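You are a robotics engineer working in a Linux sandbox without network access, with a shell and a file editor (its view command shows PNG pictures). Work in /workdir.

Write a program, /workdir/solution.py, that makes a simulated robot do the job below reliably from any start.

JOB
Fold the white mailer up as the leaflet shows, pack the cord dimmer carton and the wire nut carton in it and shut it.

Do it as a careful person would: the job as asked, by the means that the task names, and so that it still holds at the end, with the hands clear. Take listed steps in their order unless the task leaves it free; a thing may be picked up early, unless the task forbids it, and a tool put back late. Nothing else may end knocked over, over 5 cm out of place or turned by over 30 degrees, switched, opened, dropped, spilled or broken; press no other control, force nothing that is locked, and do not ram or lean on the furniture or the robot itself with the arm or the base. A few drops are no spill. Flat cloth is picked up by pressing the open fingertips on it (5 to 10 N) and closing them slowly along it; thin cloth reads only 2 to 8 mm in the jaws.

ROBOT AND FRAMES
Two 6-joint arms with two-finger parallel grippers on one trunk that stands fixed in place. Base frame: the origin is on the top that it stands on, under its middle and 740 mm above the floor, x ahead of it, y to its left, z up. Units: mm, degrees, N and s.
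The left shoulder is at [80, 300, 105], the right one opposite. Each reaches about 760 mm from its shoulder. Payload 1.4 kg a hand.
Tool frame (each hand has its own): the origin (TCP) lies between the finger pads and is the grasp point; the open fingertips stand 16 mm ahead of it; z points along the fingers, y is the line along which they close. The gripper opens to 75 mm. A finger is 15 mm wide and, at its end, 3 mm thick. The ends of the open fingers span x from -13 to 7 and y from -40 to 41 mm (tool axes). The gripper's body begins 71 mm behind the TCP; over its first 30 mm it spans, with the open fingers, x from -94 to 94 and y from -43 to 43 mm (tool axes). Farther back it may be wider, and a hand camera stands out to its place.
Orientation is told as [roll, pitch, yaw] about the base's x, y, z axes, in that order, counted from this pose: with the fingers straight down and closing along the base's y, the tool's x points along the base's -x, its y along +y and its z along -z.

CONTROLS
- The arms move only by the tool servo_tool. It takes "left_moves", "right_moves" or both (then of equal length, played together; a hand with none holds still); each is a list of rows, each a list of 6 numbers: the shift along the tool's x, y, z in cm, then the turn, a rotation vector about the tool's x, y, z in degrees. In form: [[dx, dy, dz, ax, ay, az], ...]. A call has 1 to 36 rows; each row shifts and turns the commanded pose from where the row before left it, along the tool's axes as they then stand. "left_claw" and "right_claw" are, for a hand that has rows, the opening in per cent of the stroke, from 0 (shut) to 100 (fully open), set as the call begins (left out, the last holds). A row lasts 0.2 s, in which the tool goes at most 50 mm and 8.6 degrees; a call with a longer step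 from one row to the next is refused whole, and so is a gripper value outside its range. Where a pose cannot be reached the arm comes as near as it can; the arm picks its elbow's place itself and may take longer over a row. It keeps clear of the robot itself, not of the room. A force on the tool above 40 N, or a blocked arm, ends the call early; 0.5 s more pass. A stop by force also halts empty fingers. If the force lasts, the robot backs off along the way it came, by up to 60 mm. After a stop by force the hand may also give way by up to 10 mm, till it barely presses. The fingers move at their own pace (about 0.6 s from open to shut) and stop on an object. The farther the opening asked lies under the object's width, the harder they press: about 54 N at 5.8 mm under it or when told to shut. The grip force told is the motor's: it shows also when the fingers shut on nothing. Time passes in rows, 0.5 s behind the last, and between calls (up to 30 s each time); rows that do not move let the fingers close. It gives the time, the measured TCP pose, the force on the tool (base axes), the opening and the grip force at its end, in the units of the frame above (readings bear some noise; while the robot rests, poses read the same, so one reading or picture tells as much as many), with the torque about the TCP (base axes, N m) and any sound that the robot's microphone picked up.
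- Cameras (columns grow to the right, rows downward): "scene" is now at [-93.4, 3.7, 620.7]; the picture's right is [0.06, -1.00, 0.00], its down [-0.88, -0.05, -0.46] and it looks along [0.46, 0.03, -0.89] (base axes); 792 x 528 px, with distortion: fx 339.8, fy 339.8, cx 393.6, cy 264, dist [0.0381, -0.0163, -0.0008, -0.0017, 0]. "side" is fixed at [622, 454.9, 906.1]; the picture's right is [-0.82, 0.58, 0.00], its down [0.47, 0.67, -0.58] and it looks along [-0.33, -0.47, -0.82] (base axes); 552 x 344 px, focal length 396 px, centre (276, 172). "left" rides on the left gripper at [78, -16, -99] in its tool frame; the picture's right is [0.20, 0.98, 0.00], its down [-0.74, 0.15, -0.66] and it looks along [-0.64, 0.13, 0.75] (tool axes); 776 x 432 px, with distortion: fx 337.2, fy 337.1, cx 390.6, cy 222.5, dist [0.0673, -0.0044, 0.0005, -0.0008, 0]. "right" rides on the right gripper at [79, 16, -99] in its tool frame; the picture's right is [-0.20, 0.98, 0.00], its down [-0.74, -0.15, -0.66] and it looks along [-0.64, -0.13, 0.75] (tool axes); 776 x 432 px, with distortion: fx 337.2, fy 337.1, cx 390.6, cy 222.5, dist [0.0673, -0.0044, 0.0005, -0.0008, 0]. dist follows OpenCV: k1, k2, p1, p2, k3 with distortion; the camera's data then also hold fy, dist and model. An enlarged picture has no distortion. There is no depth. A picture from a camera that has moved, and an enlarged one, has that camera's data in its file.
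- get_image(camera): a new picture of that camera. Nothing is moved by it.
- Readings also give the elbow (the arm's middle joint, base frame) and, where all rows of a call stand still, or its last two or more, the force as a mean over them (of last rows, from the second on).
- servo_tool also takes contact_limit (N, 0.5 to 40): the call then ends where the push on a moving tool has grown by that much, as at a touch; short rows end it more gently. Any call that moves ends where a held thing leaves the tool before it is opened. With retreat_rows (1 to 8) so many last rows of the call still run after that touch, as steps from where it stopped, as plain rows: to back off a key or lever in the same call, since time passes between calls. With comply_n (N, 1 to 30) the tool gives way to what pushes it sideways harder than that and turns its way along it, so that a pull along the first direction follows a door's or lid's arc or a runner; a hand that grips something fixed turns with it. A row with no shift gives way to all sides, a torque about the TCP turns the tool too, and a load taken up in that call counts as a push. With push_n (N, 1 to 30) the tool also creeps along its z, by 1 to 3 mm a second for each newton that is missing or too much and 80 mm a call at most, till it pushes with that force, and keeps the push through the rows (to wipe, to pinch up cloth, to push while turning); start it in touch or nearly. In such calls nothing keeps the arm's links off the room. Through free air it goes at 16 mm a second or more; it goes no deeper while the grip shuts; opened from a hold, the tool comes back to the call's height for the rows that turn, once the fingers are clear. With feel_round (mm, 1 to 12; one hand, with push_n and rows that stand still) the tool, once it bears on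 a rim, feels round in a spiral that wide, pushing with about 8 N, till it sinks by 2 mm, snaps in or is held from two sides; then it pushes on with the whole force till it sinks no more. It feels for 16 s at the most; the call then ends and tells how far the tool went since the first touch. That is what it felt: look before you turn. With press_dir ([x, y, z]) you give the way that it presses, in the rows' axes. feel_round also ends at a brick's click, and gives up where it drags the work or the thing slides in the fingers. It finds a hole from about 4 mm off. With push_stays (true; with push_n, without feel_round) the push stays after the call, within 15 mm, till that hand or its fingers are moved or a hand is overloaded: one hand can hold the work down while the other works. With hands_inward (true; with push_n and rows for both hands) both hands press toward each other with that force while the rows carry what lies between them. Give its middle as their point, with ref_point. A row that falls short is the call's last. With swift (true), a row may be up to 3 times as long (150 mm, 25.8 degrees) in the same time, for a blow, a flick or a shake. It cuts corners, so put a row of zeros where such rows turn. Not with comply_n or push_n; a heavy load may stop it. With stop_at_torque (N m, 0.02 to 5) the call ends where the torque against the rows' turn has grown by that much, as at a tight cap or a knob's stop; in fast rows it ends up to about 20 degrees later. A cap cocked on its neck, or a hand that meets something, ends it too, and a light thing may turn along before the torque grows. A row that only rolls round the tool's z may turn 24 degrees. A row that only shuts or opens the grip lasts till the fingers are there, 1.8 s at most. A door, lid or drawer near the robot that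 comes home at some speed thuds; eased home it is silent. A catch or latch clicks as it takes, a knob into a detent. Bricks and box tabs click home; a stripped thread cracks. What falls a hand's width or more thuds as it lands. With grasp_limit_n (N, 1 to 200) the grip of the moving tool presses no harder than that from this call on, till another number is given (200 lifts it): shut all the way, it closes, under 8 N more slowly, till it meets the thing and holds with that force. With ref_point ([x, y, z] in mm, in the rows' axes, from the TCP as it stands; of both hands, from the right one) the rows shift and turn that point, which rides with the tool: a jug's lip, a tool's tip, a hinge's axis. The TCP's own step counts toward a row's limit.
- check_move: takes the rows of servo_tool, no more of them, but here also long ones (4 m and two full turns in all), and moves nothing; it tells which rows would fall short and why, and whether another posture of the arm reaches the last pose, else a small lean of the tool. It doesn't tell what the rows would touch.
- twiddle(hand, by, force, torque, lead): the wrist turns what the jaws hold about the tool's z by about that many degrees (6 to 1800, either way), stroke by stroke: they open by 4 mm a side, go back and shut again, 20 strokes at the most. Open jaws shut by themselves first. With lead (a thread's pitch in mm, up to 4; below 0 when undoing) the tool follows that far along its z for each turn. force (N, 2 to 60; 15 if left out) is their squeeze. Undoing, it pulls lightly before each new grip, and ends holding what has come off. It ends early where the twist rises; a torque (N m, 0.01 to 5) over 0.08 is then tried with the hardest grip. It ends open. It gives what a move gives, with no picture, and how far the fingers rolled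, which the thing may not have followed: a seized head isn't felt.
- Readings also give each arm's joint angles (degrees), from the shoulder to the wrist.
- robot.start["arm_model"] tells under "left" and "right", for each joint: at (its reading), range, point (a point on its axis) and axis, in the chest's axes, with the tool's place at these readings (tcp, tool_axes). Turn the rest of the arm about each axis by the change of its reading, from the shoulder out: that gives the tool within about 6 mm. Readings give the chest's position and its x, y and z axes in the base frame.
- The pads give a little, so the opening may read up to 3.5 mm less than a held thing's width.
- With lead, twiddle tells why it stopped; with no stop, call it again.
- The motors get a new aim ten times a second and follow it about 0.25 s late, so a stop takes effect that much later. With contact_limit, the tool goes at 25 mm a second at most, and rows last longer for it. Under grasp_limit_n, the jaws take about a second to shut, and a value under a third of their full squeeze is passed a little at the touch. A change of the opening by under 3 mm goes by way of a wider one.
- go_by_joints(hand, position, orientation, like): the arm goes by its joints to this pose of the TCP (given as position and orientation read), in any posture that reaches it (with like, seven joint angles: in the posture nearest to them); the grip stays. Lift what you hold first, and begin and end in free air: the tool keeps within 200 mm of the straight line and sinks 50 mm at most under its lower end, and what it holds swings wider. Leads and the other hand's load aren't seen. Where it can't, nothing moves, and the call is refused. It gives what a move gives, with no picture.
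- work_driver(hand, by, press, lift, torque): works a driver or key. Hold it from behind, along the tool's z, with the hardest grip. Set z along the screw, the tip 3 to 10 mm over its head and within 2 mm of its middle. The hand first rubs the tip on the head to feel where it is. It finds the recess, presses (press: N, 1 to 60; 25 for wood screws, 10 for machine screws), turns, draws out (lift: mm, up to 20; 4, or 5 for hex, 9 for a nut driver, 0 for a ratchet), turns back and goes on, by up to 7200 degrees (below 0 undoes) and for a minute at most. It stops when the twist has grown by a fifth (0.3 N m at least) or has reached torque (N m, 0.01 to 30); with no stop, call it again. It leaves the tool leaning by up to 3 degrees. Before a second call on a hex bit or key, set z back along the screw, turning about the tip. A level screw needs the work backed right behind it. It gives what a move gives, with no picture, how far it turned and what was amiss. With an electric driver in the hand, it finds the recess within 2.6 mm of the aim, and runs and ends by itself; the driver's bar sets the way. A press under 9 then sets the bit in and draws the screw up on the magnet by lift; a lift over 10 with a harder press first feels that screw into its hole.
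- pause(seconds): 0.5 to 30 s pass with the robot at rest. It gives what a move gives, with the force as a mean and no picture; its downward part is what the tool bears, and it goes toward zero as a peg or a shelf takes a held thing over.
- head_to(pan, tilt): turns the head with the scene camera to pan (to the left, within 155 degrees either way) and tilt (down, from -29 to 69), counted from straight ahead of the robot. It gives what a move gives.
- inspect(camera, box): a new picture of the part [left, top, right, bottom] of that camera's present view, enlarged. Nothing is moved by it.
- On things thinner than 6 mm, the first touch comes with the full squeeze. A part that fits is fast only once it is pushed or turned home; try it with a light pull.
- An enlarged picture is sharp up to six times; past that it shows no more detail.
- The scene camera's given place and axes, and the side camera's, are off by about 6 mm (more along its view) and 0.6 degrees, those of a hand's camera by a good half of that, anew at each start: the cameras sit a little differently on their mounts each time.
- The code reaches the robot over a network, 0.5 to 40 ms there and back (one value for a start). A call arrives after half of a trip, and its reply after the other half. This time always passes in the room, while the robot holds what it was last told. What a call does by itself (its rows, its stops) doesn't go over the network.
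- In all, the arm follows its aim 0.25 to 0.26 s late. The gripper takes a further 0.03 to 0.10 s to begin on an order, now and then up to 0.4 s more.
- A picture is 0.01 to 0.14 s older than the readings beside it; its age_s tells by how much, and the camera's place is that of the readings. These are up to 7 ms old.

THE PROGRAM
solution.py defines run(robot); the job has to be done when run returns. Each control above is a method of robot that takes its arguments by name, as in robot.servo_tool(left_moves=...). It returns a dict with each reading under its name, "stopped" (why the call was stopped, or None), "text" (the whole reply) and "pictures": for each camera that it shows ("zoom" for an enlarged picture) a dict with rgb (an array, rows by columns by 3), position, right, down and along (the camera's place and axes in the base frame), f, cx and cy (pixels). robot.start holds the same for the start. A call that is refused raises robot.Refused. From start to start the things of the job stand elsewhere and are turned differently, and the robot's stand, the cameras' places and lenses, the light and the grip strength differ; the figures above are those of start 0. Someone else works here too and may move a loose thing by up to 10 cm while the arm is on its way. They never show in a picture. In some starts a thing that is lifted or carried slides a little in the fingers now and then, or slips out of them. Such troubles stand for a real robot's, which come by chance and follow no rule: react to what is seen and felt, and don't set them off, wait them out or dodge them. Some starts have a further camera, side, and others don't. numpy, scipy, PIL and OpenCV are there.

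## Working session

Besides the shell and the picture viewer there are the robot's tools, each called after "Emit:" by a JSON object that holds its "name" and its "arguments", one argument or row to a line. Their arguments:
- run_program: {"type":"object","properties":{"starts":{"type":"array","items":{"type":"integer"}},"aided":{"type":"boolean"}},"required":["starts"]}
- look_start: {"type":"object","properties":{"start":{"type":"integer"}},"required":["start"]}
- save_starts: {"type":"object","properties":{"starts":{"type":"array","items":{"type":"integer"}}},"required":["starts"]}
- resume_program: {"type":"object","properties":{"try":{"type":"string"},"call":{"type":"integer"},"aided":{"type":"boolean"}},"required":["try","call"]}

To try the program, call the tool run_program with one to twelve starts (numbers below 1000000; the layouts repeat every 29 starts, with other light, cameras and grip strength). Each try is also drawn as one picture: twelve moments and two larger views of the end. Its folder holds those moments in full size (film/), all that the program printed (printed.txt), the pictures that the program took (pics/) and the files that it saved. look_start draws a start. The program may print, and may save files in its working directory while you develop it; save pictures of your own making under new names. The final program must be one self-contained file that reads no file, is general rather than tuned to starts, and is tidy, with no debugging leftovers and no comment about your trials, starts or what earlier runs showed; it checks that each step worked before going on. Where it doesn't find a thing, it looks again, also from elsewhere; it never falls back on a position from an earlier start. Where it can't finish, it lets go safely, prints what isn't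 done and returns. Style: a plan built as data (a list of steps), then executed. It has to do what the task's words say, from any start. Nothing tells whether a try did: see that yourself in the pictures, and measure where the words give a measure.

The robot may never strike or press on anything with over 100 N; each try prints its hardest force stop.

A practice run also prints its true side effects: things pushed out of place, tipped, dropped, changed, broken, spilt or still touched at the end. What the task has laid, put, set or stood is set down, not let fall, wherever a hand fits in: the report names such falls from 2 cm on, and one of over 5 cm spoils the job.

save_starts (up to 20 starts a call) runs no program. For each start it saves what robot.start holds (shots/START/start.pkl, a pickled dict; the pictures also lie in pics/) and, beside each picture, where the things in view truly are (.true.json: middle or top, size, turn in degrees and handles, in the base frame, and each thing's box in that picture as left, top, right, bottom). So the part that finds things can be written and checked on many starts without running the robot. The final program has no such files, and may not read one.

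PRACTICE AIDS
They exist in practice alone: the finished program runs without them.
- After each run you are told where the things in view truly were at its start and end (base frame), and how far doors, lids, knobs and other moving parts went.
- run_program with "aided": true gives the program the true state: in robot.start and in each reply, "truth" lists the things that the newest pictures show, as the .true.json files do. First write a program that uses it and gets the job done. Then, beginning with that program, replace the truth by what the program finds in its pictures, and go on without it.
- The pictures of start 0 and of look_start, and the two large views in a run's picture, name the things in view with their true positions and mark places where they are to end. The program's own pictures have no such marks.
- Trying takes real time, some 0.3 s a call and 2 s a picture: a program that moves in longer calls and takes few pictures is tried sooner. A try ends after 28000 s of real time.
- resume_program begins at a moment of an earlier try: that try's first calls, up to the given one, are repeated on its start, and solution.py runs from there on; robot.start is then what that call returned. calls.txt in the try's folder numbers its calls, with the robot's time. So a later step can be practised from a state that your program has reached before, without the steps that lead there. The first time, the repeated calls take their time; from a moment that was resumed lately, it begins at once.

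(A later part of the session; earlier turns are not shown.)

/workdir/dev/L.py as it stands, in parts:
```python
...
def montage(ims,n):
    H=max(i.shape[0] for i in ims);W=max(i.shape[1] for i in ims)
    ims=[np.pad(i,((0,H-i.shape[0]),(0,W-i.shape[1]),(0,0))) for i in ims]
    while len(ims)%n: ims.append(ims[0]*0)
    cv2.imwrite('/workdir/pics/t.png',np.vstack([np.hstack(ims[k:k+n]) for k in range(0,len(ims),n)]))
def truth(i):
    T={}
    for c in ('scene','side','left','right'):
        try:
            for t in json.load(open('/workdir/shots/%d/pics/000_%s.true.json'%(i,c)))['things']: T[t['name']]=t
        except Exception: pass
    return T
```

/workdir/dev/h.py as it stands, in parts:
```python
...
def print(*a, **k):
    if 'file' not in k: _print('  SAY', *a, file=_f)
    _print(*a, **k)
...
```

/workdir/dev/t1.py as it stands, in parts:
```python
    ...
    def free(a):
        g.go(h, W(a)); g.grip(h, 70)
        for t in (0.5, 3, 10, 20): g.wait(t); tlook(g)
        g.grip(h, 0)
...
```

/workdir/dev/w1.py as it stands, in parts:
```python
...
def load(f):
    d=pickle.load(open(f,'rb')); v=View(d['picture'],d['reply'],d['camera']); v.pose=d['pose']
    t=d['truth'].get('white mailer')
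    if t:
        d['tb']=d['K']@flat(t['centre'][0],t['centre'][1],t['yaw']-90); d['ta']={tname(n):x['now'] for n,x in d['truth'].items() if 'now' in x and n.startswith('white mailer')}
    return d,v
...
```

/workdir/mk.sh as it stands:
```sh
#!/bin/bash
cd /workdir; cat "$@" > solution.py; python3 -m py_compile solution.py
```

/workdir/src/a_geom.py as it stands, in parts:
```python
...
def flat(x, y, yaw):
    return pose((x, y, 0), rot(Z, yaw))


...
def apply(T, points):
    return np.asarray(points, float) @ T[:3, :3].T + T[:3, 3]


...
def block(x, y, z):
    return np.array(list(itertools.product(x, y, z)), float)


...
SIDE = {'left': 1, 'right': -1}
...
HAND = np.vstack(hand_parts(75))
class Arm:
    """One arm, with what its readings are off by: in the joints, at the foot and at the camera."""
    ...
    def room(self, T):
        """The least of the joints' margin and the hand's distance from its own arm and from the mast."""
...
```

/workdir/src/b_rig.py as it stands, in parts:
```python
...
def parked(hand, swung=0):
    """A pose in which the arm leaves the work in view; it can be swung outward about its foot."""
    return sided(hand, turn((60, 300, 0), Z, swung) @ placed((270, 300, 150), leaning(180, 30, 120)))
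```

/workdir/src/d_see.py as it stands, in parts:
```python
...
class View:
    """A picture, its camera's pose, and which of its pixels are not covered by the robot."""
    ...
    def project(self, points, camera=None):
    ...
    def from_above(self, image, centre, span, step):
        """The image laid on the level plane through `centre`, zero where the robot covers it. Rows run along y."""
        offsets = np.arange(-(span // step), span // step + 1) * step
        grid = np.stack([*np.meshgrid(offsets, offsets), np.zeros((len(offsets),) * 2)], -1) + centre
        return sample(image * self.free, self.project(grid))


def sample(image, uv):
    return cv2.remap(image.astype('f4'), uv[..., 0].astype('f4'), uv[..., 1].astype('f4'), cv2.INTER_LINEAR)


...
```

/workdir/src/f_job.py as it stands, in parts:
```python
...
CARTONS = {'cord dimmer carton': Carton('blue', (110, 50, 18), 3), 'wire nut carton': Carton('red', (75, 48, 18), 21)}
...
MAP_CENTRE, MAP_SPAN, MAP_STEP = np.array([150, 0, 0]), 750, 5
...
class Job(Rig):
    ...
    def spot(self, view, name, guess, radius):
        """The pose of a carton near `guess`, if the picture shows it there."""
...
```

View /workdir/runs/066_start0/film.png

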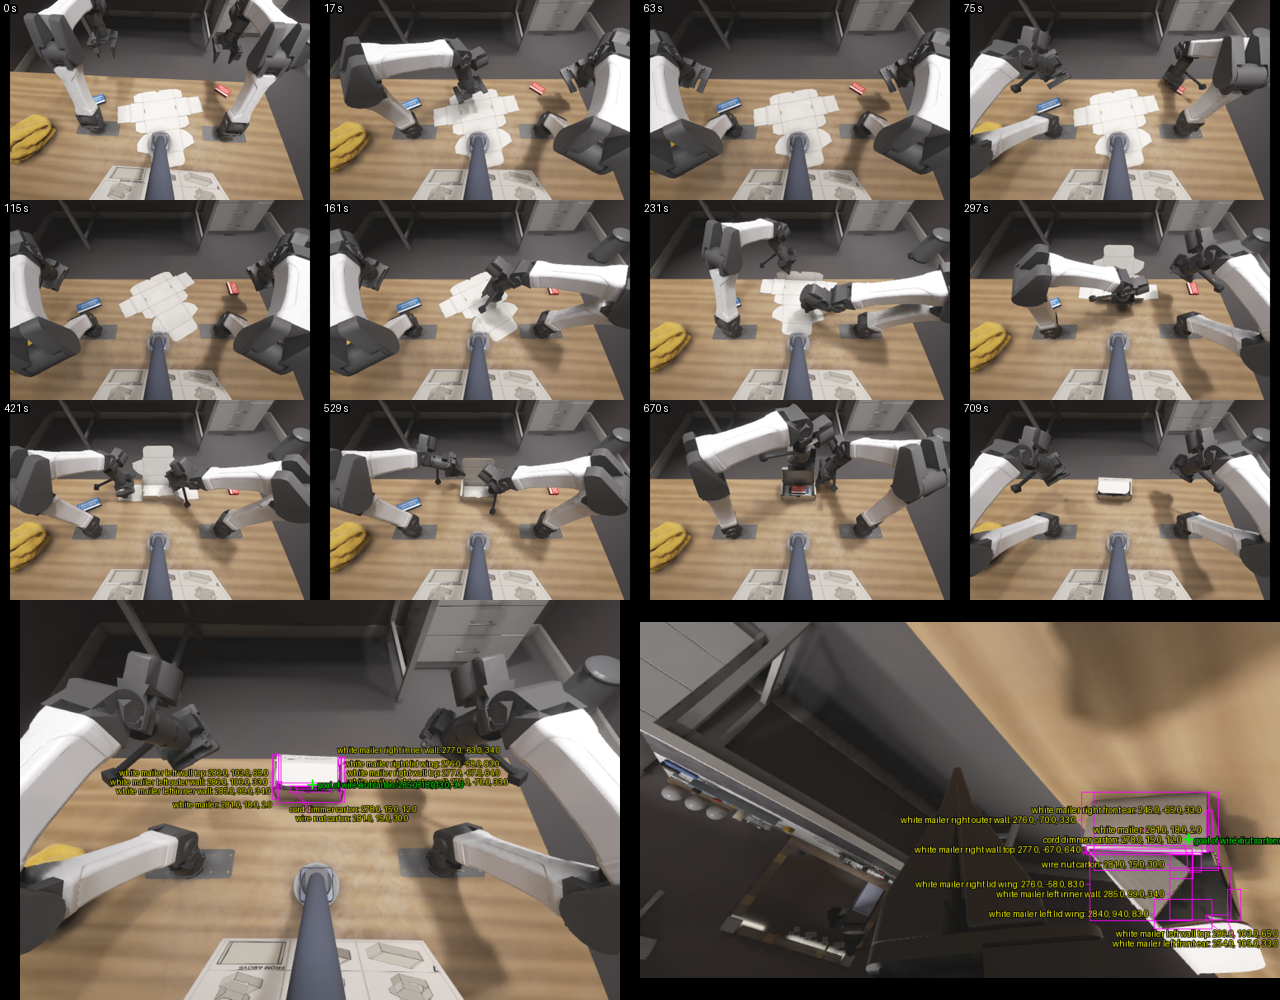

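```bash
cd /workdir && ls runs | tail -15; ls runs/064*; cat runs/064*/log.txt 2>/dev/null | tail -32 | cut -c1-200; cat runs/064*/printed.txt | tail -32 | cut -c1-200
```

```text
061_start1
062_start1
063_start1
064_start1
065_start0
065_start20
065_start6
066_start0
066_start13
066_start17
066_start2
066_start20
066_start25
066_start6
066_start9
aims.pkl
calls.txt
film
film.png
log.pkl
pics
printed.txt
solution.py
restored /workdir/runs/063_start1/aims.pkl 439.6
(5, 40, 32) t444.2 l [ 36.4  35.2 192.5] lag [-1.   0.2  0.4] [ 0.3 -0.3 -0. ] F [ 1.1 -1.8  1.5] w 49.9 0.0  M ([281.0, 3.0, 2.0], -89.0, 0) tufl=41.0 riliwi=92.2 li=5.6 leliwi=91.5 bawa=85.0 frwa=85
(14, 46, 27) t445.4 l [ 17.2  34.7 186.3] lag [ 2.1 -0.3  1.8] [-0.  -1.  -0.1] F [ 0.9  1.8 -0.6] w 49.9 0.0  M ([281.0, 3.0, 2.0], -89.0, 0) riliwi=92.2 tufl=45.8 li=11.0 leliwi=91.5 bawa=86.5 frwa=
(25, 60, 22) t446.8 l [ -6.4  34.5 169.1] lag [ 3.7 -0.5  3.2] [ 0.2 -1.2 -0.3] F [ 0.8 -0.5  2.3] w 49.9 0.0  M ([281.0, 3.0, 2.0], -89.0, 0) riliwi=92.2 tufl=57.7 li=16.2 leliwi=91.5 bawa=91.2 frwa=
(35, 80, 20) t448.1 l [-25.6  35.4 142.4] lag [-0.4  0.4  2.3] [ 0.  -0.1 -0.2] F [-2.  -2.   4.8] w 49.9 0.0  M ([281.0, 3.0, 2.0], -89.0, 0) riliwi=92.1 tufl=77.6 li=29.5 leliwi=91.5 bawa=91.2 frwa=
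(45, 95, 17) t449.2 l [-39.3  35.6 117.1] lag [-7.5  0.6  0.3] [-0.2  1.4  0. ] F [-3.1  0.1  3.1] w 50.2 0.7  M ([281.0, 3.0, 2.0], -89.0, 0) riliwi=92.1 tufl=86.9 li=43.7 leliwi=91.5 frwa=85.5 bawa=
(55, 104, 17) t450.3 l [-44.5  35.6  96.6] lag [-9.6  0.6 -0.7] [-0.1  1.9  0.2] F [-3.2 -0.9  3.7] w 50.4 1.3  M ([281.0, 3.0, 2.0], -89.0, 0) riliwi=92.1 tufl=95.3 li=54.6 leliwi=91.5 frwa=85.4
(64, 108, 17) t451.9 l [-43.7  37.3  81.3] lag [-7.2  2.3 -0.4] [0.5 1.4 0.2] F [-3.   0.9  1.9] w 50.4 1.1  M ([281.0, 3.0, 2.0], -89.0, 0) riliwi=92.1 tufl=104.3 li=58.6 leliwi=91.5 frwa=85.4
(71, 104, 17) t453.3 l [-44.5  37.2  72.6] lag [-4.1  2.2  2.1] [0.7 0.7 0.2] F [-3.7 -0.7  4.5] w 50.2 2.6  M ([282.0, 3.0, 2.0], -89.0, 0) riliwi=92.1 tufl=104.9 li=65.8 leliwi=91.5 frwa=85.4
71 t454.2 l [ 1.  37.  89.7] lag [-2.9  2.  -0.9] [0.6 0.7 0.2] F [-1.4 -0.1  0.4] w 49.9 1.4  M ([282.0, 3.0, 2.0], -89.0, 0) riliwi=92.1 tufl=101.5 li=64.7 leliwi=91.5 frwa=85.4
76 t455.1 l [ 2.8 36.3 88.4] lag [1.  1.3 2.6] [ 0.2 -0.8  0.2] F [-0.6  1.8  1. ] w 49.9 0.2  M ([282.0, 3.0, 2.0], -89.0, 0) riliwi=92.1 tufl=99.8 li=64.0 leliwi=91.5 frwa=83.7
85 t456.1 l [-0.1 36.3 79.9] lag [0.8 1.3 3.1] [-0.1 -0.9  0.2] F [-0.6 -0.3  4.9] w 49.7 0.1  M ([282.0, 3.0, 2.0], -89.0, 0) riliwi=92.1 li=73.0 tufl=98.5 leliwi=91.5 frwa=83.7
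96 t457.0 l [-2.2 36.5 67.9] lag [0.  1.5 2.5] [ 0.4 -0.5  0.1] F [-0.5  1.3  3.3] w 49.7 0.0  M ([282.0, 3.0, 2.0], -89.0, 0) riliwi=92.1 li=86.4 tufl=91.7 leliwi=91.5 frwa=83.7
pressed t467.2 l [-3.3 35.3 63.2] lag [-0.2  5.2  2.4] [ 1.3 -0.4  0.1] F [ 0.6 -0.3  3.3] w 49.7 0.1  M ([281.0, 3.0, 2.0], -89.0, 0) riliwi=92.1 li=92.2 tufl=87.1 frwa=83.7 leliwi=91.5
off t469.2 l [-27.   34.5  92.5] lag [ 0.1 -0.5 -0. ] [ 0.1 -0.1 -0.1] F [ 0.4  0.8 -0.1] w 49.9 0.0  M ([281.0, 3.0, 2.0], -89.0, 0) riliwi=92.1 li=92.2 tufl=87.1 leliwi=91.5 frwa=83.7
LOOK t484.3 M ([282.0, 1.0, 2.0], -89.0, 0) riliwi=92.1 leliwi=91.5 li=92.1
```

```bash
cd /workdir && for s in 6 20 2 17 25 9; do echo == $s; grep -E "STEP|SAY|SPOT|TEXT|EXC|MOVED" runs/066_start$s/log.txt | cut -c1-250 | head -24; done
```

```text
== 6
STEP 0 find the flat mailer t=0.0
STEP 1 check the arms against the cameras t=5.9
   TEXT left hand out of reach, approached as far as the arm can: row 11 (row 11: the arm would meet the robot's body; short by 10.0 mm and 7.0 degrees)
  SAY check the arms against the cameras: an arm fell short of its pose; trying again
STEP 2 make room by the cord dimmer carton t=98.8
  SPOT scene cord None (array([191., 614.,   9.]), -37.0)
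  SPOT scene cord None (array([191., 614.,   9.]), -37.0)
  SAY make room by the cord dimmer carton: a pose is out of the left arm's reach; trying again
  SPOT scene cord None (array([192., 614.,   9.]), -37.0)
  SPOT scene cord None (array([192., 614.,   9.]), -37.0)
  SAY make room by the cord dimmer carton: a pose is out of the left arm's reach; trying again
  SPOT scene cord None (array([192., 614.,   9.]), -37.0)
  SPOT scene cord None (array([192., 614.,   9.]), -37.0)
  EXC Stuck(Trouble("a pose is out of the left arm's reach")) 
  SAY Stopped: a pose is out of the left arm's reach.
== 20
STEP 0 find the flat mailer t=0.0
STEP 1 check the arms against the cameras t=5.9
STEP 2 make room by the cord dimmer carton t=65.0
  SPOT scene cord None (array([ 44., 577.,   9.]), 159.0)
  SPOT scene cord None (array([ 44., 577.,   9.]), 159.0)
  SAY make room by the cord dimmer carton: a pose is out of the left arm's reach; trying again
  SPOT scene cord None (array([ 45., 577.,   9.]), 159.0)
  SPOT scene cord None (array([ 45., 577.,   9.]), 159.0)
  SAY make room by the cord dimmer carton: a pose is out of the left arm's reach; trying again
  SPOT scene cord None (array([ 45., 577.,   9.]), 159.0)
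  SPOT scene cord None (array([ 45., 577.,   9.]), 159.0)
  EXC Stuck(Trouble("a pose is out of the left arm's reach")) 
  SAY Stopped: a pose is out of the left arm's reach.
== 2
STEP 0 find the flat mailer t=0.0
STEP 1 check the arms against the cameras t=5.7
STEP 2 make room by the cord dimmer carton t=63.2
  SPOT scene cord None (array([252., 590.,   9.]), -60.0)
  SPOT scene cord None (array([252., 590.,   9.]), -60.0)
  SAY make room by the cord dimmer carton: a pose is out of the left arm's reach; trying again
  SPOT scene cord None (array([253., 594.,   9.]), -60.0)
  SPOT scene cord None (array([253., 594.,   9.]), -60.0)
  SAY make room by the cord dimmer carton: a pose is out of the left arm's reach; trying again
  SPOT scene cord None (array([253., 594.,   9.]), -60.0)
  SPOT scene cord None (array([253., 594.,   9.]), -60.0)
  EXC Stuck(Trouble("a pose is out of the left arm's reach")) 
  SAY Stopped: a pose is out of the left arm's reach.
== 17
STEP 0 find the flat mailer t=0.0
STEP 1 check the arms against the cameras t=5.5
STEP 2 make room by the cord dimmer carton t=61.4
  SPOT scene cord None (array([145., 517.,   9.]), -173.0)
  SPOT scene cord None (array([145., 517.,   9.]), -173.0)
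  SAY make room by the cord dimmer carton: a pose is out of the left arm's reach; trying again
  SPOT scene cord None (array([146., 520.,   9.]), -173.0)
  SPOT scene cord None (array([146., 520.,   9.]), -173.0)
  SAY make room by the cord dimmer carton: a pose is out of the left arm's reach; trying again
  SPOT scene cord None (array([146., 519.,   9.]), -173.0)
  SPOT scene cord None (array([146., 519.,   9.]), -173.0)
  EXC Stuck(Trouble("a pose is out of the left arm's reach")) 
  SAY Stopped: a pose is out of the left arm's reach.
== 25
STEP 0 find the flat mailer t=0.0
STEP 1 check the arms against the cameras t=5.8
STEP 2 make room by the cord dimmer carton t=63.6
  SPOT scene cord None (array([252., 552.,   9.]), -66.0)
  SPOT scene cord None (array([252., 552.,   9.]), -66.0)
  SAY make room by the cord dimmer carton: a pose is out of the left arm's reach; trying again
  SPOT scene cord None (array([253., 555.,   9.]), -66.0)
  SPOT scene cord None (array([253., 555.,   9.]), -66.0)
  SAY make room by the cord dimmer carton: a pose is out of the left arm's reach; trying again
  SPOT scene cord None (array([253., 555.,   9.]), -66.0)
  SPOT scene cord None (array([253., 555.,   9.]), -66.0)
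  EXC Stuck(Trouble("a pose is out of the left arm's reach")) 
  SAY Stopped: a pose is out of the left arm's reach.
== 9
STEP 0 find the flat mailer t=0.0
STEP 1 check the arms against the cameras t=5.5
   TEXT left hand out of reach, approached as far as the arm can: row 1 (row 1: the arm would meet the robot's body; short by 8.0 mm and 4.0 degrees)
  SAY check the arms against the cameras: an arm fell short of its pose; trying again
   TEXT left hand out of reach, approached as far as the arm can: row 1 (row 1: the arm would meet the robot's body; short by 12.0 mm and 0.0 degrees)
  EXC Trouble('an arm fell short of its pose') 
  SAY Stopped: an arm fell short of its pose.
```

```bash
cd /workdir && cat src/d_see.py src/e_cal.py; cat dev/w5.py dev/w1.py dev/ed.py; cat runs/066_start9/log.txt | cut -c1-200 | tail -20
```

```text
# ---------------------------------------------------------------- pictures

SLANTS = 12


class View:
    """A picture, its camera's pose, and which of its pixels are not covered by the robot."""

    def __init__(self, picture, reply, camera='scene'):
        self.lens, self.rgb = picture, picture['rgb'].astype('f4')
        axes = np.column_stack([picture['right'], picture['down'], picture['along']])
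        self.pose = pose(picture['position'], Rotation.from_matrix(axes).as_matrix())
        self.sight = camera, self.pose, read_pose(reply, camera) if camera in SIDE else None
        self.free = np.ones(self.rgb.shape[:2], 'f4')
        cube = block(*[(-42, 42)] * 3)
        solids = [np.vstack([cube * [1, 1, .5] + 20 * Z, cube / 2 + np.multiply(MAST[1], .75)])]
        for hand in SIDE:
            frames = links(hand, joints_for(hand, read_pose(reply, hand)))
            solids += [apply(frames[-1], part) for part in hand_parts(reply[hand + '_width'])]
            spine = [frames[0][:3, 3] * [1, 1, .3]] + [F[:3, 3] for F in frames[1:5]]
            solids += [np.vstack([a + cube, b + cube]) for a, b in zip(spine, spine[1:])]
        for solid in solids:
            if apply(inv(self.pose), solid)[:, 2].min() > 15:
                cv2.fillConvexPoly(self.free, cv2.convexHull(self.project(solid).astype('i4')), 0)
        self.free = cv2.erode(self.free, np.ones((7, 7)), borderValue=0)
        smooth = cv2.GaussianBlur(self.rgb, (0, 0), 0.8)
        (red, green, blue), self.tone = np.moveaxis(smooth, -1, 0), np.log(smooth + 50)
        self.blue, self.green, self.pale = blue / np.percentile(blue, 98), green, blue / (red + 12)
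        self.rosy = red * (blue + 8) / (green + 8) ** 2

    def project(self, points, camera=None):
        d = apply(inv(self.pose if camera is None else camera), points)
        x, y = np.moveaxis(d[..., :2] / np.maximum(d[..., 2:], 5), -1, 0)
        k1, k2, p1, p2, k3 = self.lens.get('dist', np.zeros(5))
        r2 = np.minimum(x * x + y * y, 3.5)
        gain = 1 + k1 * r2 + k2 * r2 ** 2 + k3 * r2 ** 3
        u = x * gain + 2 * p1 * x * y + p2 * (r2 + 2 * x * x)
        v = y * gain + p1 * (r2 + 2 * y * y) + 2 * p2 * x * y
        f = self.lens['f']
        return np.stack([f * u + self.lens['cx'], self.lens.get('fy', f) * v + self.lens['cy']], -1)

    @cached_property
    def edge_distances(self):
        """For each slant, how many pixels it is to the nearest edge of about that slant."""
        (du, dv), soft = ([cv2.Sobel(image, -1, *order, scale=125) for order in ((1, 0), (0, 1))]
                          for image in (self.tone, cv2.GaussianBlur(self.tone, (0, 0), 5)))
        sharp = np.maximum(np.hypot(du, dv) - np.hypot(*soft), 0)
        du, dv = (np.take_along_axis(d * sharp / (np.hypot(du, dv) + 1e-6), sharp.argmax(2)[..., None], 2)[..., 0]
                  for d in (du, dv))
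        edges = (cv2.Canny(du.astype('i2'), dv.astype('i2'), 16, 30, L2gradient=True) > 0) & (self.free > 0)
        slant = np.arctan2(du, -dv)
        return np.array([cv2.distanceTransform(1 - (edges & (np.cos(2 * (slant - a)) > 0.8)).astype('u1'), cv2.DIST_L2, 5)
                         for a in np.arange(SLANTS) * np.pi / SLANTS])

    def wood(self):
        """The paleness and the brightness of the table top."""
        wooden = (abs(self.pale - 0.56) < 0.17) & (self.green > 80) & (self.free > 0)
        return (np.median(self.pale[wooden]), np.median(self.green[wooden])) if wooden.any() else (0.6, 150)

    def card(self):
        """How much each pixel looks like white card, from 0 to 1."""
        pale, bright = self.wood()
        return np.clip((self.pale - pale - 0.05) / 0.1, 0, 1) * np.clip((self.green / bright - 0.55) / 0.2, 0, 1)

    def bare(self):
        """Which pixels show the bare table top."""
        return (abs(self.pale - self.wood()[0]) < 0.16) & (abs(self.rosy - 0.92) < 0.16) & (self.green > 45)

    def tinted(self, colour):
        """How much each pixel looks red or blue, from 0 to 1."""
        if colour == 'red':
            return np.clip((self.rosy - 1.1) / 0.2, 0, 1) * (self.pale < 0.85)
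        return np.clip((self.pale / self.wood()[0] - 1.85) / 0.3, 0, 1)

    def from_above(self, image, centre, span, step):
        """The image laid on the level plane through `centre`, zero where the robot covers it. Rows run along y."""
        offsets = np.arange(-(span // step), span // step + 1) * step
        grid = np.stack([*np.meshgrid(offsets, offsets), np.zeros((len(offsets),) * 2)], -1) + centre
        return sample(image * self.free, self.project(grid))


def sample(image, uv):
    return cv2.remap(image.astype('f4'), uv[..., 0].astype('f4'), uv[..., 1].astype('f4'), cv2.INTER_LINEAR)


def search(view, likeness, faces, guess, yaws, radius, step, height=0):
    """The level pose near `guess` at which these faces, each with its expected likeness, best match the picture."""
    eye, centre = view.pose[:3, 3], np.r_[guess[:2, 3], height]
    size = max(np.linalg.norm(points, axis=1).max() for points, _ in faces) * 1.5 + 8 * step
    half, reach = int(size // step), int(radius // step)
    alike, unlike = (view.from_above(image, centre, (half + reach) * step, step) for image in (likeness, 1 - likeness))
    best = (-np.inf, None)
    for yaw in yaws:
        stencil = np.zeros((2 * half + 1,) * 2, 'f4')
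        for points, value in faces:
            P = apply(guess @ flat(0, 0, yaw), points)
            P = eye + (P - eye) * (eye[2] - height) / np.maximum(eye[2] - P[:, 2:], 20) - centre
            hull = cv2.convexHull(((P[:, :2] / step + half) * 16).astype('i4'))
            cv2.fillConvexPoly(stencil, hull, value, shift=4)
        ring = cv2.dilate(abs(stencil), cv2.getStructuringElement(cv2.MORPH_ELLIPSE, (15, 15))) * (stencil == 0)
        match = cv2.matchTemplate(alike, stencil - ring, cv2.TM_CCORR) - cv2.matchTemplate(unlike, stencil, cv2.TM_CCORR)
        _, score, _, at = cv2.minMaxLoc(match / abs(stencil).sum())
        if score > best[0]:
            best = score, flat(*(np.subtract(at, reach) * step), 0) @ guess @ flat(0, 0, yaw)
    return best


def card_faces(angles):
    return [(apply(F, [(*p, 1.5) for p in PANELS[name][3]]), 1) for name, F in folded(angles).items()]


def carton_faces(length, width, height):
    """A carton is coloured all over, but for its lettering and a white stripe along its top."""
    ends = -length / 2, length / 2
    return [(block(ends, (-width / 2, width / 2), (0, height)), 1),
            (block(np.multiply(ends, 0.8), (-0.15 * width, 0.35 * width), [height]), 0.4),
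            (block(ends, (-width / 2, -0.3 * width), [height]), 0)]


SLABS = [np.vstack([np.insert(ConvexHull(outline).equations, 2, 0, 1), (0, 0, 1, -3), (0, 0, -1, 0)])
         for *_, outline in PANELS.values()]


def panel_rims(spacing=4.5):
    """Points along the cut edges and the crease of each panel, on both faces:
    the panel's number, the point, the outward direction there, and whether it is on the crease."""
    rims = []
    for k, (parent, hinge, axis, outline) in enumerate(PANELS.values()):
        corners = np.array([(x, y, 0) for x, y in outline])
        for a, b in zip(corners, np.roll(corners, -1, 0)):
            out, count = unit(np.cross(b - a, Z)), max(round(np.linalg.norm(b - a) / spacing), 1)
            out *= np.sign(out @ (a - corners.mean(0)))
            hinged = bool(parent) and abs(out @ axis) < 0.01 and abs(out @ (a - (*hinge, 0))) < 0.01
            for p in a + np.outer((np.arange(count) + 0.5) / count, b - a):
                joined = any((planes @ (*(p + out / 2 + Z), 1)).max() < 0 for planes in SLABS)
                notched = abs(p[:2]).min() < 12 and abs(p[:2]).max() > 110
                if hinged or not (joined or notched):
                    rims += [(k, p + z * Z, out, hinged) for z in (0, 3)]
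    return [np.array(column) for column in zip(*rims)]


RIMS = panel_rims()


def each(frames, points):
    """Each point moved by its own frame."""
    return np.einsum('nij,nj->ni', frames[:, :3, :3], points) + frames[:, :3, 3]


def open_rims(eye, angles, faces=(0, 3)):
    """The edges that the folded card shows to an eye given in its frame: panel numbers, points, outward directions."""
    panel, points, out, hinged = (column[np.isin(RIMS[1][:, 2], faces)] for column in RIMS)
    frames = np.array(list(folded(angles).values()))
    fold = np.radians([angles.get(name, 0) for name in PANELS])[panel]
    inner, half = points[:, 2:] > 0, fold[:, None] / 2
    ridge = out * np.sin(half) - Z * np.cos(half)
    on_crease = points * [1, 1, 0] + 1.5 * (Z + np.where(inner, -ridge / np.cos(half), ridge))
    points, hidden = np.where(hinged[:, None], on_crease, points), hinged & (fold < 0.95)
    places = each(frames[panel], points)
    for F, planes in zip(frames, SLABS):
        planes = planes @ inv(F) + (0, 0, 0, 0.5)
        near, far = planes[:, :3] @ places.T + planes[:, 3:], (planes[:, :3] @ eye + planes[:, 3])[:, None]
        t = near / (near - far + 1e-9)
        hidden |= np.where(far < near, t, 0).max(0) < np.where(far < near, 1, t).min(0)
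    return panel[~hidden], points[~hidden], out[~hidden]


def edge_match(view, box, angles, blur, shifts=np.zeros((1, 3)), below=np.inf, every=1):
    """For each shift of the box, how well its edges (those below some height) lie on edges of the picture."""
    panel, points, out = open_rims(apply(inv(box), view.pose[:3, 3]), angles)
    frames = placed_panels(box, angles)[panel]
    points, ahead = each(frames, points), each(frames, points + np.cross(out, Z))
    points, ahead = (P[points[:, 2] < below][::every] for P in (points, ahead))
    du, dv = (view.project(ahead) - view.project(points)).T
    slant = np.round(np.arctan2(dv, du) / np.pi * SLANTS).astype(int) % SLANTS
    u, v = np.moveaxis(np.clip(view.project(points + shifts[:, None]) + 0.5, 0, np.subtract(view.free.shape[::-1], 1)), -1, 0)
    u, v, scale = u.astype(int), v.astype(int), view.lens['f'] / gap(view.pose, box)[0]
    return ((np.exp(-(view.edge_distances[slant, v, u] / (blur * scale)) ** 2) - 0.4) * view.free[v, u]).sum(1)


def shift_onto_edges(view, box, angles, radius, step, yaws, **options):
    """The level pose near `box` at which the card's edges best match the picture's."""
    steps = np.arange(-(radius // step), radius // step + 1) * step
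    shifts = block(steps, steps, [0])
    scores = np.array([edge_match(view, box @ flat(0, 0, yaw), angles, step, shifts, **options) for yaw in yaws])
    row, column = np.unravel_index(scores.argmax(), scores.shape)
    return pose(shifts[column]) @ box @ flat(0, 0, yaws[row])


def fold_onto_edges(view, box, angles, crease, low, high):
    """The angle of this crease at which the card's edges best match the picture's."""
    lever = max(abs(np.cross(apply(F, [(*p, 0) for p in PANELS[name][3]]) - apply(hinge, (*PANELS[crease][1], 0)),
                             hinge[:3, :3] @ PANELS[crease][2])).max()
                for hinge in [folded(angles)[crease]] for name, F in folded(angles).items() if crease in lineage(name))
    for blur in (2.5, 1.2):
        step = np.degrees(blur / lever)
        options = np.arange(low, high + step / 2, step)
        best = options[np.argmax([edge_match(view, box, {**angles, crease: a}, blur)[0] for a in options])]
        low, high = best - 2 * step, best + 2 * step
    return best


def find_edges(view, uv, normals, reach, white):
    """Along each normal, where the picture changes most (if `white`, from card to darker or browner), and how sharply."""
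    offsets = np.arange(-reach - 1.5, reach + 1.51, 0.5)
    places = uv[:, None] + normals[:, None] * offsets[:, None]
    blue, pale, tone, free = (sample(image, places) for image in (view.blue, view.pale, view.tone, view.free))
    if white:
        change = np.maximum(blue[:, :-4] - blue[:, 4:], 1.2 * (pale[:, :-4] - pale[:, 4:]))
    else:
        change = abs(tone[:, :-4] - tone[:, 4:]).max(2)
    change *= (free[:, :-4] > 0.99) & (free[:, 4:] > 0.99)
    a, b, c, offsets = change[:, :-2], change[:, 1:-1], change[:, 2:], offsets[3:-3]
    merit = b * (b >= np.maximum(a, c))
    k = np.argmax((merit if white else merit ** 0.3) * np.exp(-0.5 * (offsets / (1.2 * reach)) ** 2), 1)
    a, b, c, merit = (values[np.arange(len(uv)), k] for values in (a, b, c, merit))
    found = offsets[k] + 0.5 * np.clip(0.5 * (a - c) / np.minimum(a - 2 * b + c, -1e-6), -1, 1)
    return uv + normals * found[:, None], merit


def trace(view, state, spread, reaches, white=False):
    """Fits the numbers x of state(x) = (camera, box, angles) to the card's edges in the picture.
    Gives them, their covariance, and for each edge point in view whether the picture has an edge there."""
    x, spread = np.zeros(len(spread)), np.asarray(spread, float)
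    for reach in reaches:
        camera, box, angles = state(x)
        panel, points, out = open_rims(apply(inv(box), camera[:3, 3]), angles, (3,) if white else (0, 3))
        frames = placed_panels(box, angles)[panel]
        uv, along, outward = (view.project(each(frames, points + d), camera) for d in (0, np.cross(out, Z), out))
        normals = (along - uv) @ [[0, -1], [1, 0]]
        normals *= np.sign((normals * (outward - uv)).sum(1))[:, None] / (np.hypot(*normals.T)[:, None] + 1e-9)
        shown = sample(view.free, uv[None])[0] > 0.99
        if shown.sum() < 20:
            return x, np.diag(spread ** 2), np.zeros(1, bool)
        panel, points, normals = panel[shown], points[shown], normals[shown]
        edges, sharpness = find_edges(view, uv[shown], normals, reach, white)

        def misfit(x):
            camera, box, angles = state(x)
            off = ((view.project(each(placed_panels(box, angles)[panel], points), camera) - edges) * normals).sum(1)
            return np.r_[off * (sharpness > 0.06), x / spread * reach / 4]

        fit = least_squares(misfit, x, loss='cauchy', f_scale=reach / 4, x_scale=spread, max_nfev=12)
        x = fit.x
    on_edge = (sharpness > 0.06) & (abs(fit.fun[:len(panel)]) < reach / 2)
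    return x, np.linalg.inv(fit.jac.T @ fit.jac + np.diag(1 / spread ** 2)), on_edge


# ---------------------------------------------------------------- calibration on the flat blank

ERROR_SPREAD = np.repeat([2, 2, 5, .8, 3, .3] * 2 + [9, .6], 3)


class Calibration:
    """Finds what the arms' readings and the cameras' poses are off by, from pictures of the flat blank."""

    def __init__(self, arms):
        self.arms, self.scene = arms, np.zeros(6)
        self.sightings, self.blanks = [], []

    def camera(self, name, told, reading):
        """The true pose of a camera, from the pose told for it and the reading of its hand."""
        if name in SIDE:
            return self.arms[name].true(reading) @ inv(reading) @ told @ twist(self.arms[name].errors[2])
        return pose(told[:3, 3]) @ twist(self.scene) @ pose(R=told[:3, :3])

    def add(self, view):
        """Keeps the camera's pose against the newest blank; tells whether the picture shows that well."""
        guess = flat(*self.blanks[-1])
        for blank in (guess, search(view, view.card(), card_faces({}), guess, range(-6, 7, 2), 40, 4)[1]):
            first = inv(blank) @ view.pose
            x, cov, on_edge = trace(view, lambda x: (first @ twist(x), np.eye(4), {}), [20] * 3 + [5] * 3,
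                                    (28, 16, 8, 4, 2), white=True)
            if on_edge.sum() > 50 and on_edge.mean() > 0.75:
                noise = np.diag([.3] * 3 + [.07] * 3) ** 2 * (1 if view.sight[0] in SIDE else 0.1)
                weights = np.linalg.inv(np.linalg.cholesky(cov + noise))
                self.sightings.append((view.sight, len(self.blanks) - 1, first @ twist(x), weights))
                return True
        return False

    def solve(self):
        """Fits all errors at once; tells how many pictures from each camera agree with them."""
        def misfit(x):
            self.arms['left'].errors, self.arms['right'].errors = x[:36].reshape(2, 3, 6)
            self.scene, self.blanks = x[36:42], list(x[42:].reshape(-1, 3))
            return np.ravel([weights @ untwist(inv(flat(*self.blanks[k]) @ seen) @ self.camera(*sight))
                             for sight, k, seen, weights in self.sightings])

        x = np.r_[np.zeros(42), np.ravel(self.blanks)]
        prior, first = 1 / np.r_[ERROR_SPREAD, np.full(len(x) - 42, 50)] ** 2, x.copy()
        for tolerance in (100, 30, 10, 5, 3, 3):
            off = misfit(x)
            slope = np.array([misfit(x + 1e-4 * e) - off for e in np.eye(len(x))]).T / 1e-4
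            trust = np.repeat(1 / (1 + (off.reshape(-1, 6) ** 2).mean(1) / tolerance ** 2) ** 2, 6)
            x = x - np.linalg.solve(slope.T * trust @ slope + np.diag(prior), slope.T * trust @ off + prior * (x - first))
        agree = abs(misfit(x).reshape(-1, 6)).max(1) < 7
        return Counter(sight[0] for (sight, *_), good in zip(self.sightings, agree) if good)


def viewpoints(arm, blank, count, seed):
    """A round of poses, as unlike each other as can be, from which the hand's camera sees the blank."""
    def safe(T, height=42, room=8):
        points = apply(T, HAND)
        return (points[:, 2].min() > height and points[:, 0].min() > 20 and points[:, 1].max() < 560 - 100 * (height > 40)
                and arm.room(T) > room and distance(points, *apply(other, [TIP, (-44, 0, -190)])) > 150)

    random, options = np.random.default_rng(seed), []
    home, other = parked(arm.hand, 45), parked(OTHER[arm.hand], 45)
    for _ in range(2500):
        azimuth, spin, tilt, x, y, height = random.uniform((0, 0, 0, -130, -90, 45), (360, 360, 58, 90, 90, 110))
        R = leaning(azimuth, tilt, spin)
        eye, along = R @ (78, 0, -115) + height * Z, R @ (-.64, 0, .75)
        T = placed(apply(blank, (x, y, height)) - (eye - along * eye[2] / along[2]), R)
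        if along[2] < -0.5 and safe(T):
            options.append(T)
    joints = np.array([arm.joints(T) for T in [home] + options]) * [1, 1, 1, 1, 1, .4]
    tour, novelty = [home, home], np.linalg.norm(joints[1:] - joints[0], axis=1)
    while len(tour) < count + 2 and novelty.max(initial=0) > 0:
        k = novelty.argmax()
        T, novelty[k] = options[k], 0
        legs = [arm.between(A, T) + arm.between(T, B) for A, B in zip(tour, tour[1:])]
        detours = [len(leg) - len(arm.between(A, B)) for leg, A, B in zip(legs, tour, tour[1:])]
        fits = (i for i in np.argsort(detours)[:2] if all(safe(P, 30, 0) for P in legs[i]))
        for i in itertools.islice(fits, 1):
            tour.insert(i + 1, T)
            novelty = np.minimum(novelty, np.linalg.norm(joints[1:] - joints[k + 1], axis=1))
    return tour[1:-1]
import sys; argv=sys.argv; __name__='x'; exec(open('/workdir/dev/w1.py').read())
ims=[]
for f in argv[1:]:
    d,v=load(f); name=d['name']; c=CARTONS[name]; t=d['truth'][name]; T=d['K']@flat(*t['centre'][:2],t['yaw'])
    L,F=v.tinted(c.colour),carton_faces(*c.size)
    p=Job.spot(None,v,name,T,130); sc=0
    print(f[-16:-4],d['camera'],name,'%.2f'%sc,untwist(inv(T)@p)[[0,1,5]].round(1))
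    im=v.rgb[...,::-1].astype('u1').copy(); im[v.free<.5]//=2; l,w,h=c.size
    for P,col in ((T,(0,255,0)),(p,(255,0,255))): cv2.polylines(im,[v.project(apply(P,[(l/2,w/2,h),(l/2,-w/2,h),(-l/2,-w/2,h),(-l/2,w/2,h)])).astype('i4')],True,col)
    ims+=[im,cv2.cvtColor((L*255).astype('u1'),cv2.COLOR_GRAY2BGR)]
montage(ims[:8],2)
exec(open('/workdir/dev/L.py').read())
import sys
def tname(n): return n[13:].replace(' wall top', ' top').replace('lid wing', 'wing').replace(' wall', '').replace('tuck ', '')
def load(f):
    d=pickle.load(open(f,'rb')); v=View(d['picture'],d['reply'],d['camera']); v.pose=d['pose']
    t=d['truth'].get('white mailer')
    if t:
        d['tb']=d['K']@flat(t['centre'][0],t['centre'][1],t['yaw']-90); d['ta']={tname(n):x['now'] for n,x in d['truth'].items() if 'now' in x and n.startswith('white mailer')}
    return d,v
if __name__=='__main__':
    ims=[]
    for f in sys.argv[1:]:
        d,v=load(f); im=overlay(v,d['tb'],d['ta']); im[(v.edge_distances.min(0)==0)&(im[...,1]>0)]=(255,200,0); cv2.putText(im,f[-16:-4]+' '+d['step'],(5,20),0,.6,(0,255,0),2); ims.append(im)
    montage(ims,2)
def sub(f, a, b, n=1):
    s=open(f).read(); assert s.count(a)>=1, (f,a); open(f,'w').write(s.replace(a,b) if n==0 else s.replace(a,b,n))
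def cut(f, a, b, new):
    s=open(f).read(); i=s.index(a); j=s.index(b,i) if b else len(s); open(f,'w').write(s[:i]+new+s[j:])
A,B,C,D,E,F,G,H,I,J=['/workdir/src/'+n for n in 'a_geom.py b_rig.py c_card.py d_see.py e_cal.py f_job.py g_ready.py h_fold.py i_shut.py j_plan.py'.split()]
STEP 0 find the flat mailer t=0.0
   2.6 ANCHOR                                 l [155 182 110] lag[0 0 0] F0 w75.0 M(219 157 2 -14 t0) 
   3.3 ANCHOR                                 r [ 280 -401  112] lag[0 0 0] F1 w75.0 M(219 157 2 -14 t0) 
   5.5 job.park(45)                           l [-60 289 150] lag[ 1 -2  0] F1 w75.0 r [ 126 -586  152] lag[0 1 2] F1 w75.0 M(219 157 2 -14 t0) 
STEP 1 check the arms against the cameras t=5.5
  CAL {'scene': 1} of {'scene': 1} scene [-0.1  0.  -1.2  0.1 -0.2  0. ] [0. 0. 0. 0. 0. 0.] [0. 0. 0. 0. 0. 0.]
  12.1 job.travel({hand: T})                  l [   8 -125   59] lag[1 0 2] F1 w75.0 M(219 157 2 -14 t0) 
  14.0 job.travel({hand: T})                  l [ 27 -95  80] lag[ 1 -1 -1] F1 w75.0 M(219 157 2 -14 t0) 
  15.7 job.travel({hand: T})                  l [-69 -19  75] lag[-1  1 -1] F2 w75.0 M(219 157 2 -14 t0) 
   TEXT left hand out of reach, approached as far as the arm can: row 1 (row 1: the arm would meet the robot's body; short by 8.0 mm and 4.0 degrees)
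  16.7 job.travel({hand: T})                  l [-68 -18  80] lag[0 0 0] F1 w75.0 M(219 157 2 -14 t0) 
  SAY check the arms against the cameras: an arm fell short of its pose; trying again
  17.4 self.go(hand, T, width=max(self.width( l [-68 -18  80] lag[0 0 0] F2 w75.0 M(219 157 2 -14 t0) 
   TEXT left hand out of reach, approached as far as the arm can: row 1 (row 1: the arm would meet the robot's body; short by 12.0 mm and 0.0 degrees)
  18.1 self.go(hand, next((way for way in way l [-68 -18  80] lag[0 0 0] F1 w75.0 M(219 157 2 -14 t0) 
  EXC Trouble('an arm fell short of its pose') 
  SAY Stopped: an arm fell short of its pose.
Not done: check the arms against the cameras; make room by the cord dimmer carton; make room by the wire nut carton; draw the blank between the hands; check the arms at the place of work; break the cr
```

```bash
cd /workdir && cat dev/L.py | head -40; cat > dev/w6.py <<'EOF'
import sys, glob; argv=sys.argv; __name__='x'; exec(open('/workdir/dev/w1.py').read())
ims=[]
for s in argv[2:]:
  for f in sorted(glob.glob('/workdir/runs/%s_start%s/views/*spot.pkl'%(argv[1],s)))[:2]:
    d,v=load(f); name=d['name']; c=CARTONS[name]; t=d['truth'][name]; T=d['K']@flat(*t['centre'][:2],t['yaw'])
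    im=v.rgb[...,::-1].astype('u1').copy(); im[v.free<.5]//=2; l,w,h=c.size
    cv2.polylines(im,[v.project(apply(T,[(l/2,w/2,h),(l/2,-w/2,h),(-l/2,-w/2,h),(-l/2,w/2,h)])).astype('i4')],True,(0,255,0))
    ims.append(im[100:500,:400])
montage(ims,4)
EOF
./mk.sh src/*.py; python dev/w6.py 066 6 20 2 17 && python -c "
from PIL import Image; print(Image.open('pics/t.png').size)"
```

```text
import pickle,json,glob,time,os
for f in sorted(glob.glob('/workdir/src/[a-j]_*.py')): exec(open(f).read())
np.set_printoptions(precision=2,suppress=True,linewidth=200)
def stack(M,ang): return np.array([M@F for F in folded(ang).values()])
def overlay(view,box,angles,sc=1,camera=None):
    camera=view.pose if camera is None else camera; frames=placed_panels(box,angles)
    im=view.rgb[...,::-1].astype('u1').copy(); im[view.free<.5]//=2
    im=cv2.resize(im,None,fx=sc,fy=sc)
    panel,points,out=open_rims(apply(inv(box),camera[:3,3]),angles); uv=view.project(each(frames[panel],points),camera)
    for p in uv: cv2.circle(im,tuple(((p+.5)*sc*16-8).astype(int)),16,(0,0,255),-1,shift=4)
    return im
def montage(ims,n):
    H=max(i.shape[0] for i in ims);W=max(i.shape[1] for i in ims)
    ims=[np.pad(i,((0,H-i.shape[0]),(0,W-i.shape[1]),(0,0))) for i in ims]
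    while len(ims)%n: ims.append(ims[0]*0)
    cv2.imwrite('/workdir/pics/t.png',np.vstack([np.hstack(ims[k:k+n]) for k in range(0,len(ims),n)]))
def truth(i):
    T={}
    for c in ('scene','side','left','right'):
        try:
            for t in json.load(open('/workdir/shots/%d/pics/000_%s.true.json'%(i,c)))['things']: T[t['name']]=t
        except Exception: pass
    return T
(1600, 800)
```

View /workdir/pics/t.png

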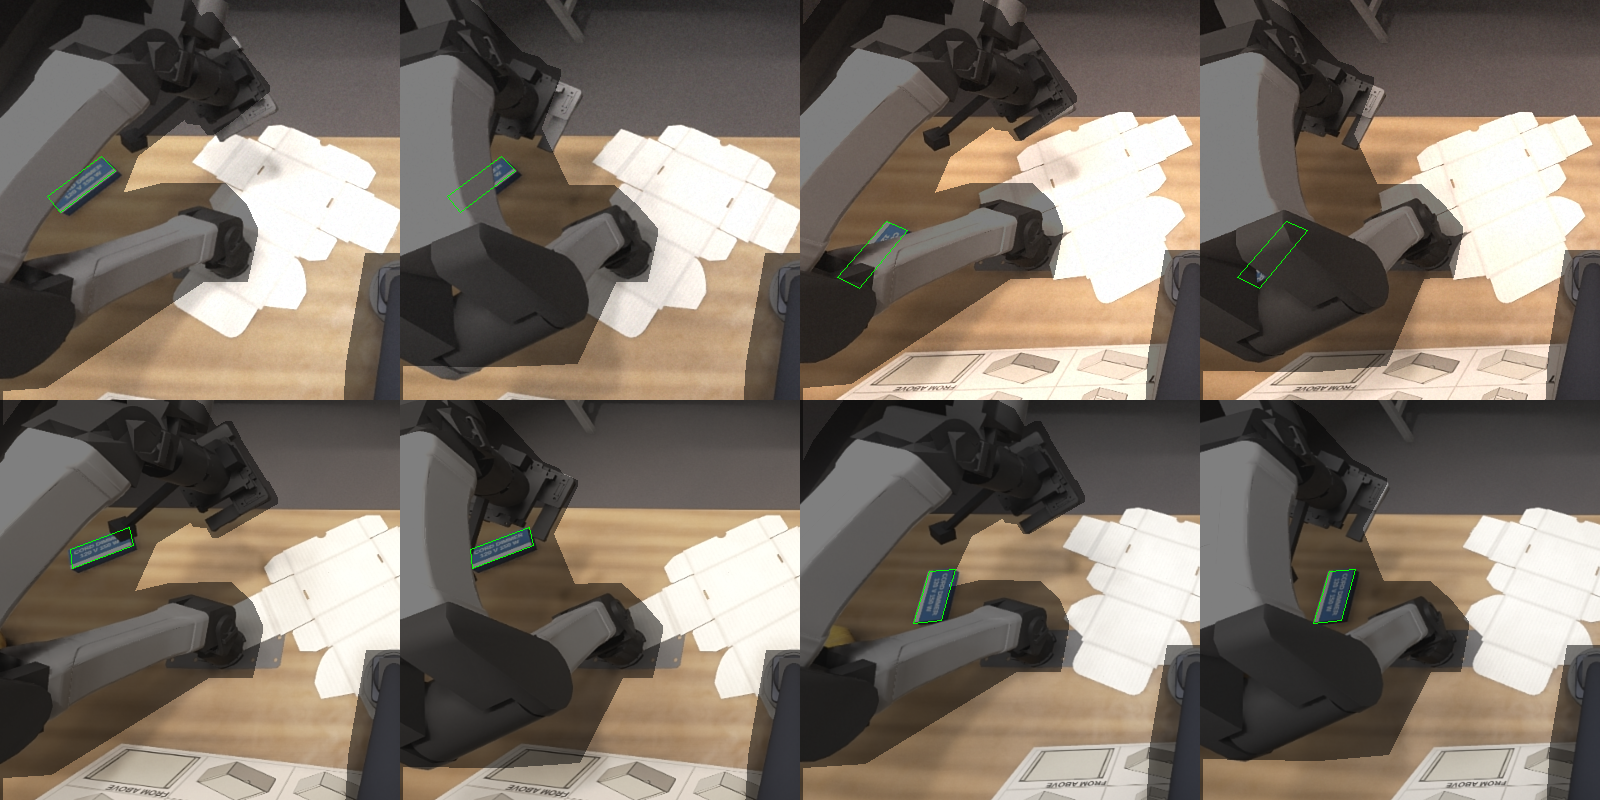

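```bash
cd /workdir && cat > dev/c1.py <<'EOF'
exec(open('/workdir/dev/L.py').read())
st=pickle.load(open('/workdir/shots/0/start.pkl','rb'))
d=pickle.load(open(sorted(glob.glob('/workdir/runs/066_start6/views/*spot.pkl'))[0],'rb'))
def fake(poses):
    r=dict(d['reply'])
    for h,T in poses.items():
        r[h+'_position']=T[:3,3]; r[h+'_orientation']=Rotation.from_matrix(T[:3,:3]@np.diag([-1.,1,-1])).as_euler('xyz',degrees=True)
    return View(d['picture'],r)
sw=(0,45,-30,-45)
V=[fake({h:parked(h,s) for h in SIDE}) for s in sw]
for s in sw: print(s, [round(Arm(h).room(parked(h,s))) for h in SIDE], cdist(apply(parked('left',s),HAND),apply(parked('right',s),HAND)).min(), parked('left',s)[:3,3], apply(parked('left',s),HAND).min(0))
for i in range(29):
    T=truth(i); o='%2d'%i
    for n,c in CARTONS.items():
        t=T.get(n)
        if not t: o+=' %-40s'%'-'; continue
        P=apply(flat(*t['centre'][:2],t['yaw']),block(np.linspace(-.5,.5,7)*c.size[0],np.linspace(-.5,.5,4)*c.size[1],[18]))
        o+=' %-16s'%np.array(t['centre'][:2]).astype(int)+' '.join('%3d'%(100*sample(v.free,v.project(P)[None]).mean()) for v in V)+'   '
    m=T.get('white mailer'); print(o, m and (m['centre'][:2], m['yaw']-90))
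cov=np.array([v.from_above(np.ones(v.free.shape),MAP_CENTRE,MAP_SPAN,MAP_STEP) for v in V])
montage([cv2.cvtColor((c*255).astype('u1'),cv2.COLOR_GRAY2BGR) for c in list(cov)+[cov.max(0)]],5)
EOF
python dev/c1.py
```

```text
0 [26, 26] 368.49107166581894 [262.43 299.13 164.11] [127.97 184.25 131.4 ]
45 [26, 26] 646.4442366131506 [203.75 442.53 164.11] [ 55.69 323.22 131.4 ]
-30 [26, 26] 232.130154776143 [234.88 198.03 164.11] [118.21 116.07 131.4 ]
-45 [26, 26] 154.69003461930552 [202.53 156.25 164.11] [ 83.22  77.35 131.4 ]
 0 [195 359]        61  69  68  50    [ 300 -334]      72 100   9   0    ([172.0, 8.0], 11.0)
 1 [250 429]       100  96  40   9    [ 250 -322]     100 100  63   7    ([296.0, 7.0], 5.0)
 2 [257 592]         0   0   0   0    [ 238 -100]     100 100 100  96    ([205.0, 102.0], 30.0)
 3 [ 732 -126]     100 100 100 100    [155 -43]       100 100 100 100    ([398.0, -248.0], -94.0)
 4 [276 486]        32  53   0   0    [ 237 -121]     100 100 100  75    ([190.0, 166.0], 11.0)
 5 [253 387]        85 100  59  10    [ 284 -208]     100 100   3   0    ([183.0, 28.0], -22.0)
 6 [197 614]         0   0   0   0    [231 -83]       100 100 100 100    ([203.0, 211.0], -25.0)
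 7 [128 428]         0   0   3   3    [ 297 -189]     100 100  21   0    ([182.0, 76.0], 20.0)
 8 [178 535]         0   0   0   0    [ 188 -189]     100 100 100  50    ([220.0, 127.0], 28.0)
 9 [123 517]         0   0   0   0    [ 137 -177]     100 100 100 100    ([219.0, 157.0], -14.0)
10 [ 95 529]         0   0   0   0    [146 -73]       100 100 100 100    ([248.0, 226.0], 17.0)
11 [197 456]        49  17  21   7    [ 151 -174]     100 100 100  89    ([235.0, 112.0], 16.0)
12 [249 598]         0   0   0   0    [  15 -128]     100 100 100 100    ([211.0, 200.0], -20.0)
13 [259 339]        92 100  54   0    [ 172 -449]      35  10  21   0    ([189.0, 37.0], 7.0)
14 [138 615]         0   0   0   0    [  94 -107]     100 100 100 100    ([244.0, 172.0], 16.0)
15 [249 452]        93  71  11   0    [ 162 -177]     100 100 100  89    ([185.0, 115.0], 7.0)
16 [130 449]         0   0   0   0    [ 192 -209]     100 100 100  55    ([266.0, 175.0], 15.0)
17 [162 519]         0   0   0   0    [  70 -132]     100 100 100 100    ([250.0, 75.0], -20.0)
18 [206 557]         0   0   0   0    [ 123 -123]     100 100 100 100    ([217.0, 197.0], 13.0)
19 [155 464]        27   3   3   0    [ 250 -235]     100 100  43   0    ([148.0, 27.0], 18.0)
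20 [ 53 573]         0   0   0   0    [241 -60]       100 100 100 100    ([236.0, 218.0], 27.0)
21 [122 525]         0   0   0   0    [ 161 -159]     100 100 100  85    ([253.0, 135.0], -30.0)
22 [230 364]        85  94  78  32    [ 180 -417]      36  24  42  23    ([200.0, -68.0], 21.0)
23 [275 500]        17  36   0   0    [ 189 -220]     100 100 100  57    ([194.0, 94.0], 35.0)
24 [223 492]        44   7  10   0    [ 204 -222]     100 100 100  36    ([316.0, 48.0], -23.0)
25 [262 555]         0   0   0   0    [ 188 -155]     100 100 100  57    ([176.0, 101.0], -22.0)
26 [159 532]         0   0   0   0    [ 200 -116]     100 100 100  75    ([217.0, 127.0], 15.0)
27 [170 648]         0   0   0   0    [123 -71]       100 100 100 100    ([267.0, 138.0], -8.0)
28 [266 563]         0   0   0   0    [136 -90]       100 100 100 100    ([248.0, 207.0], -32.0)
```

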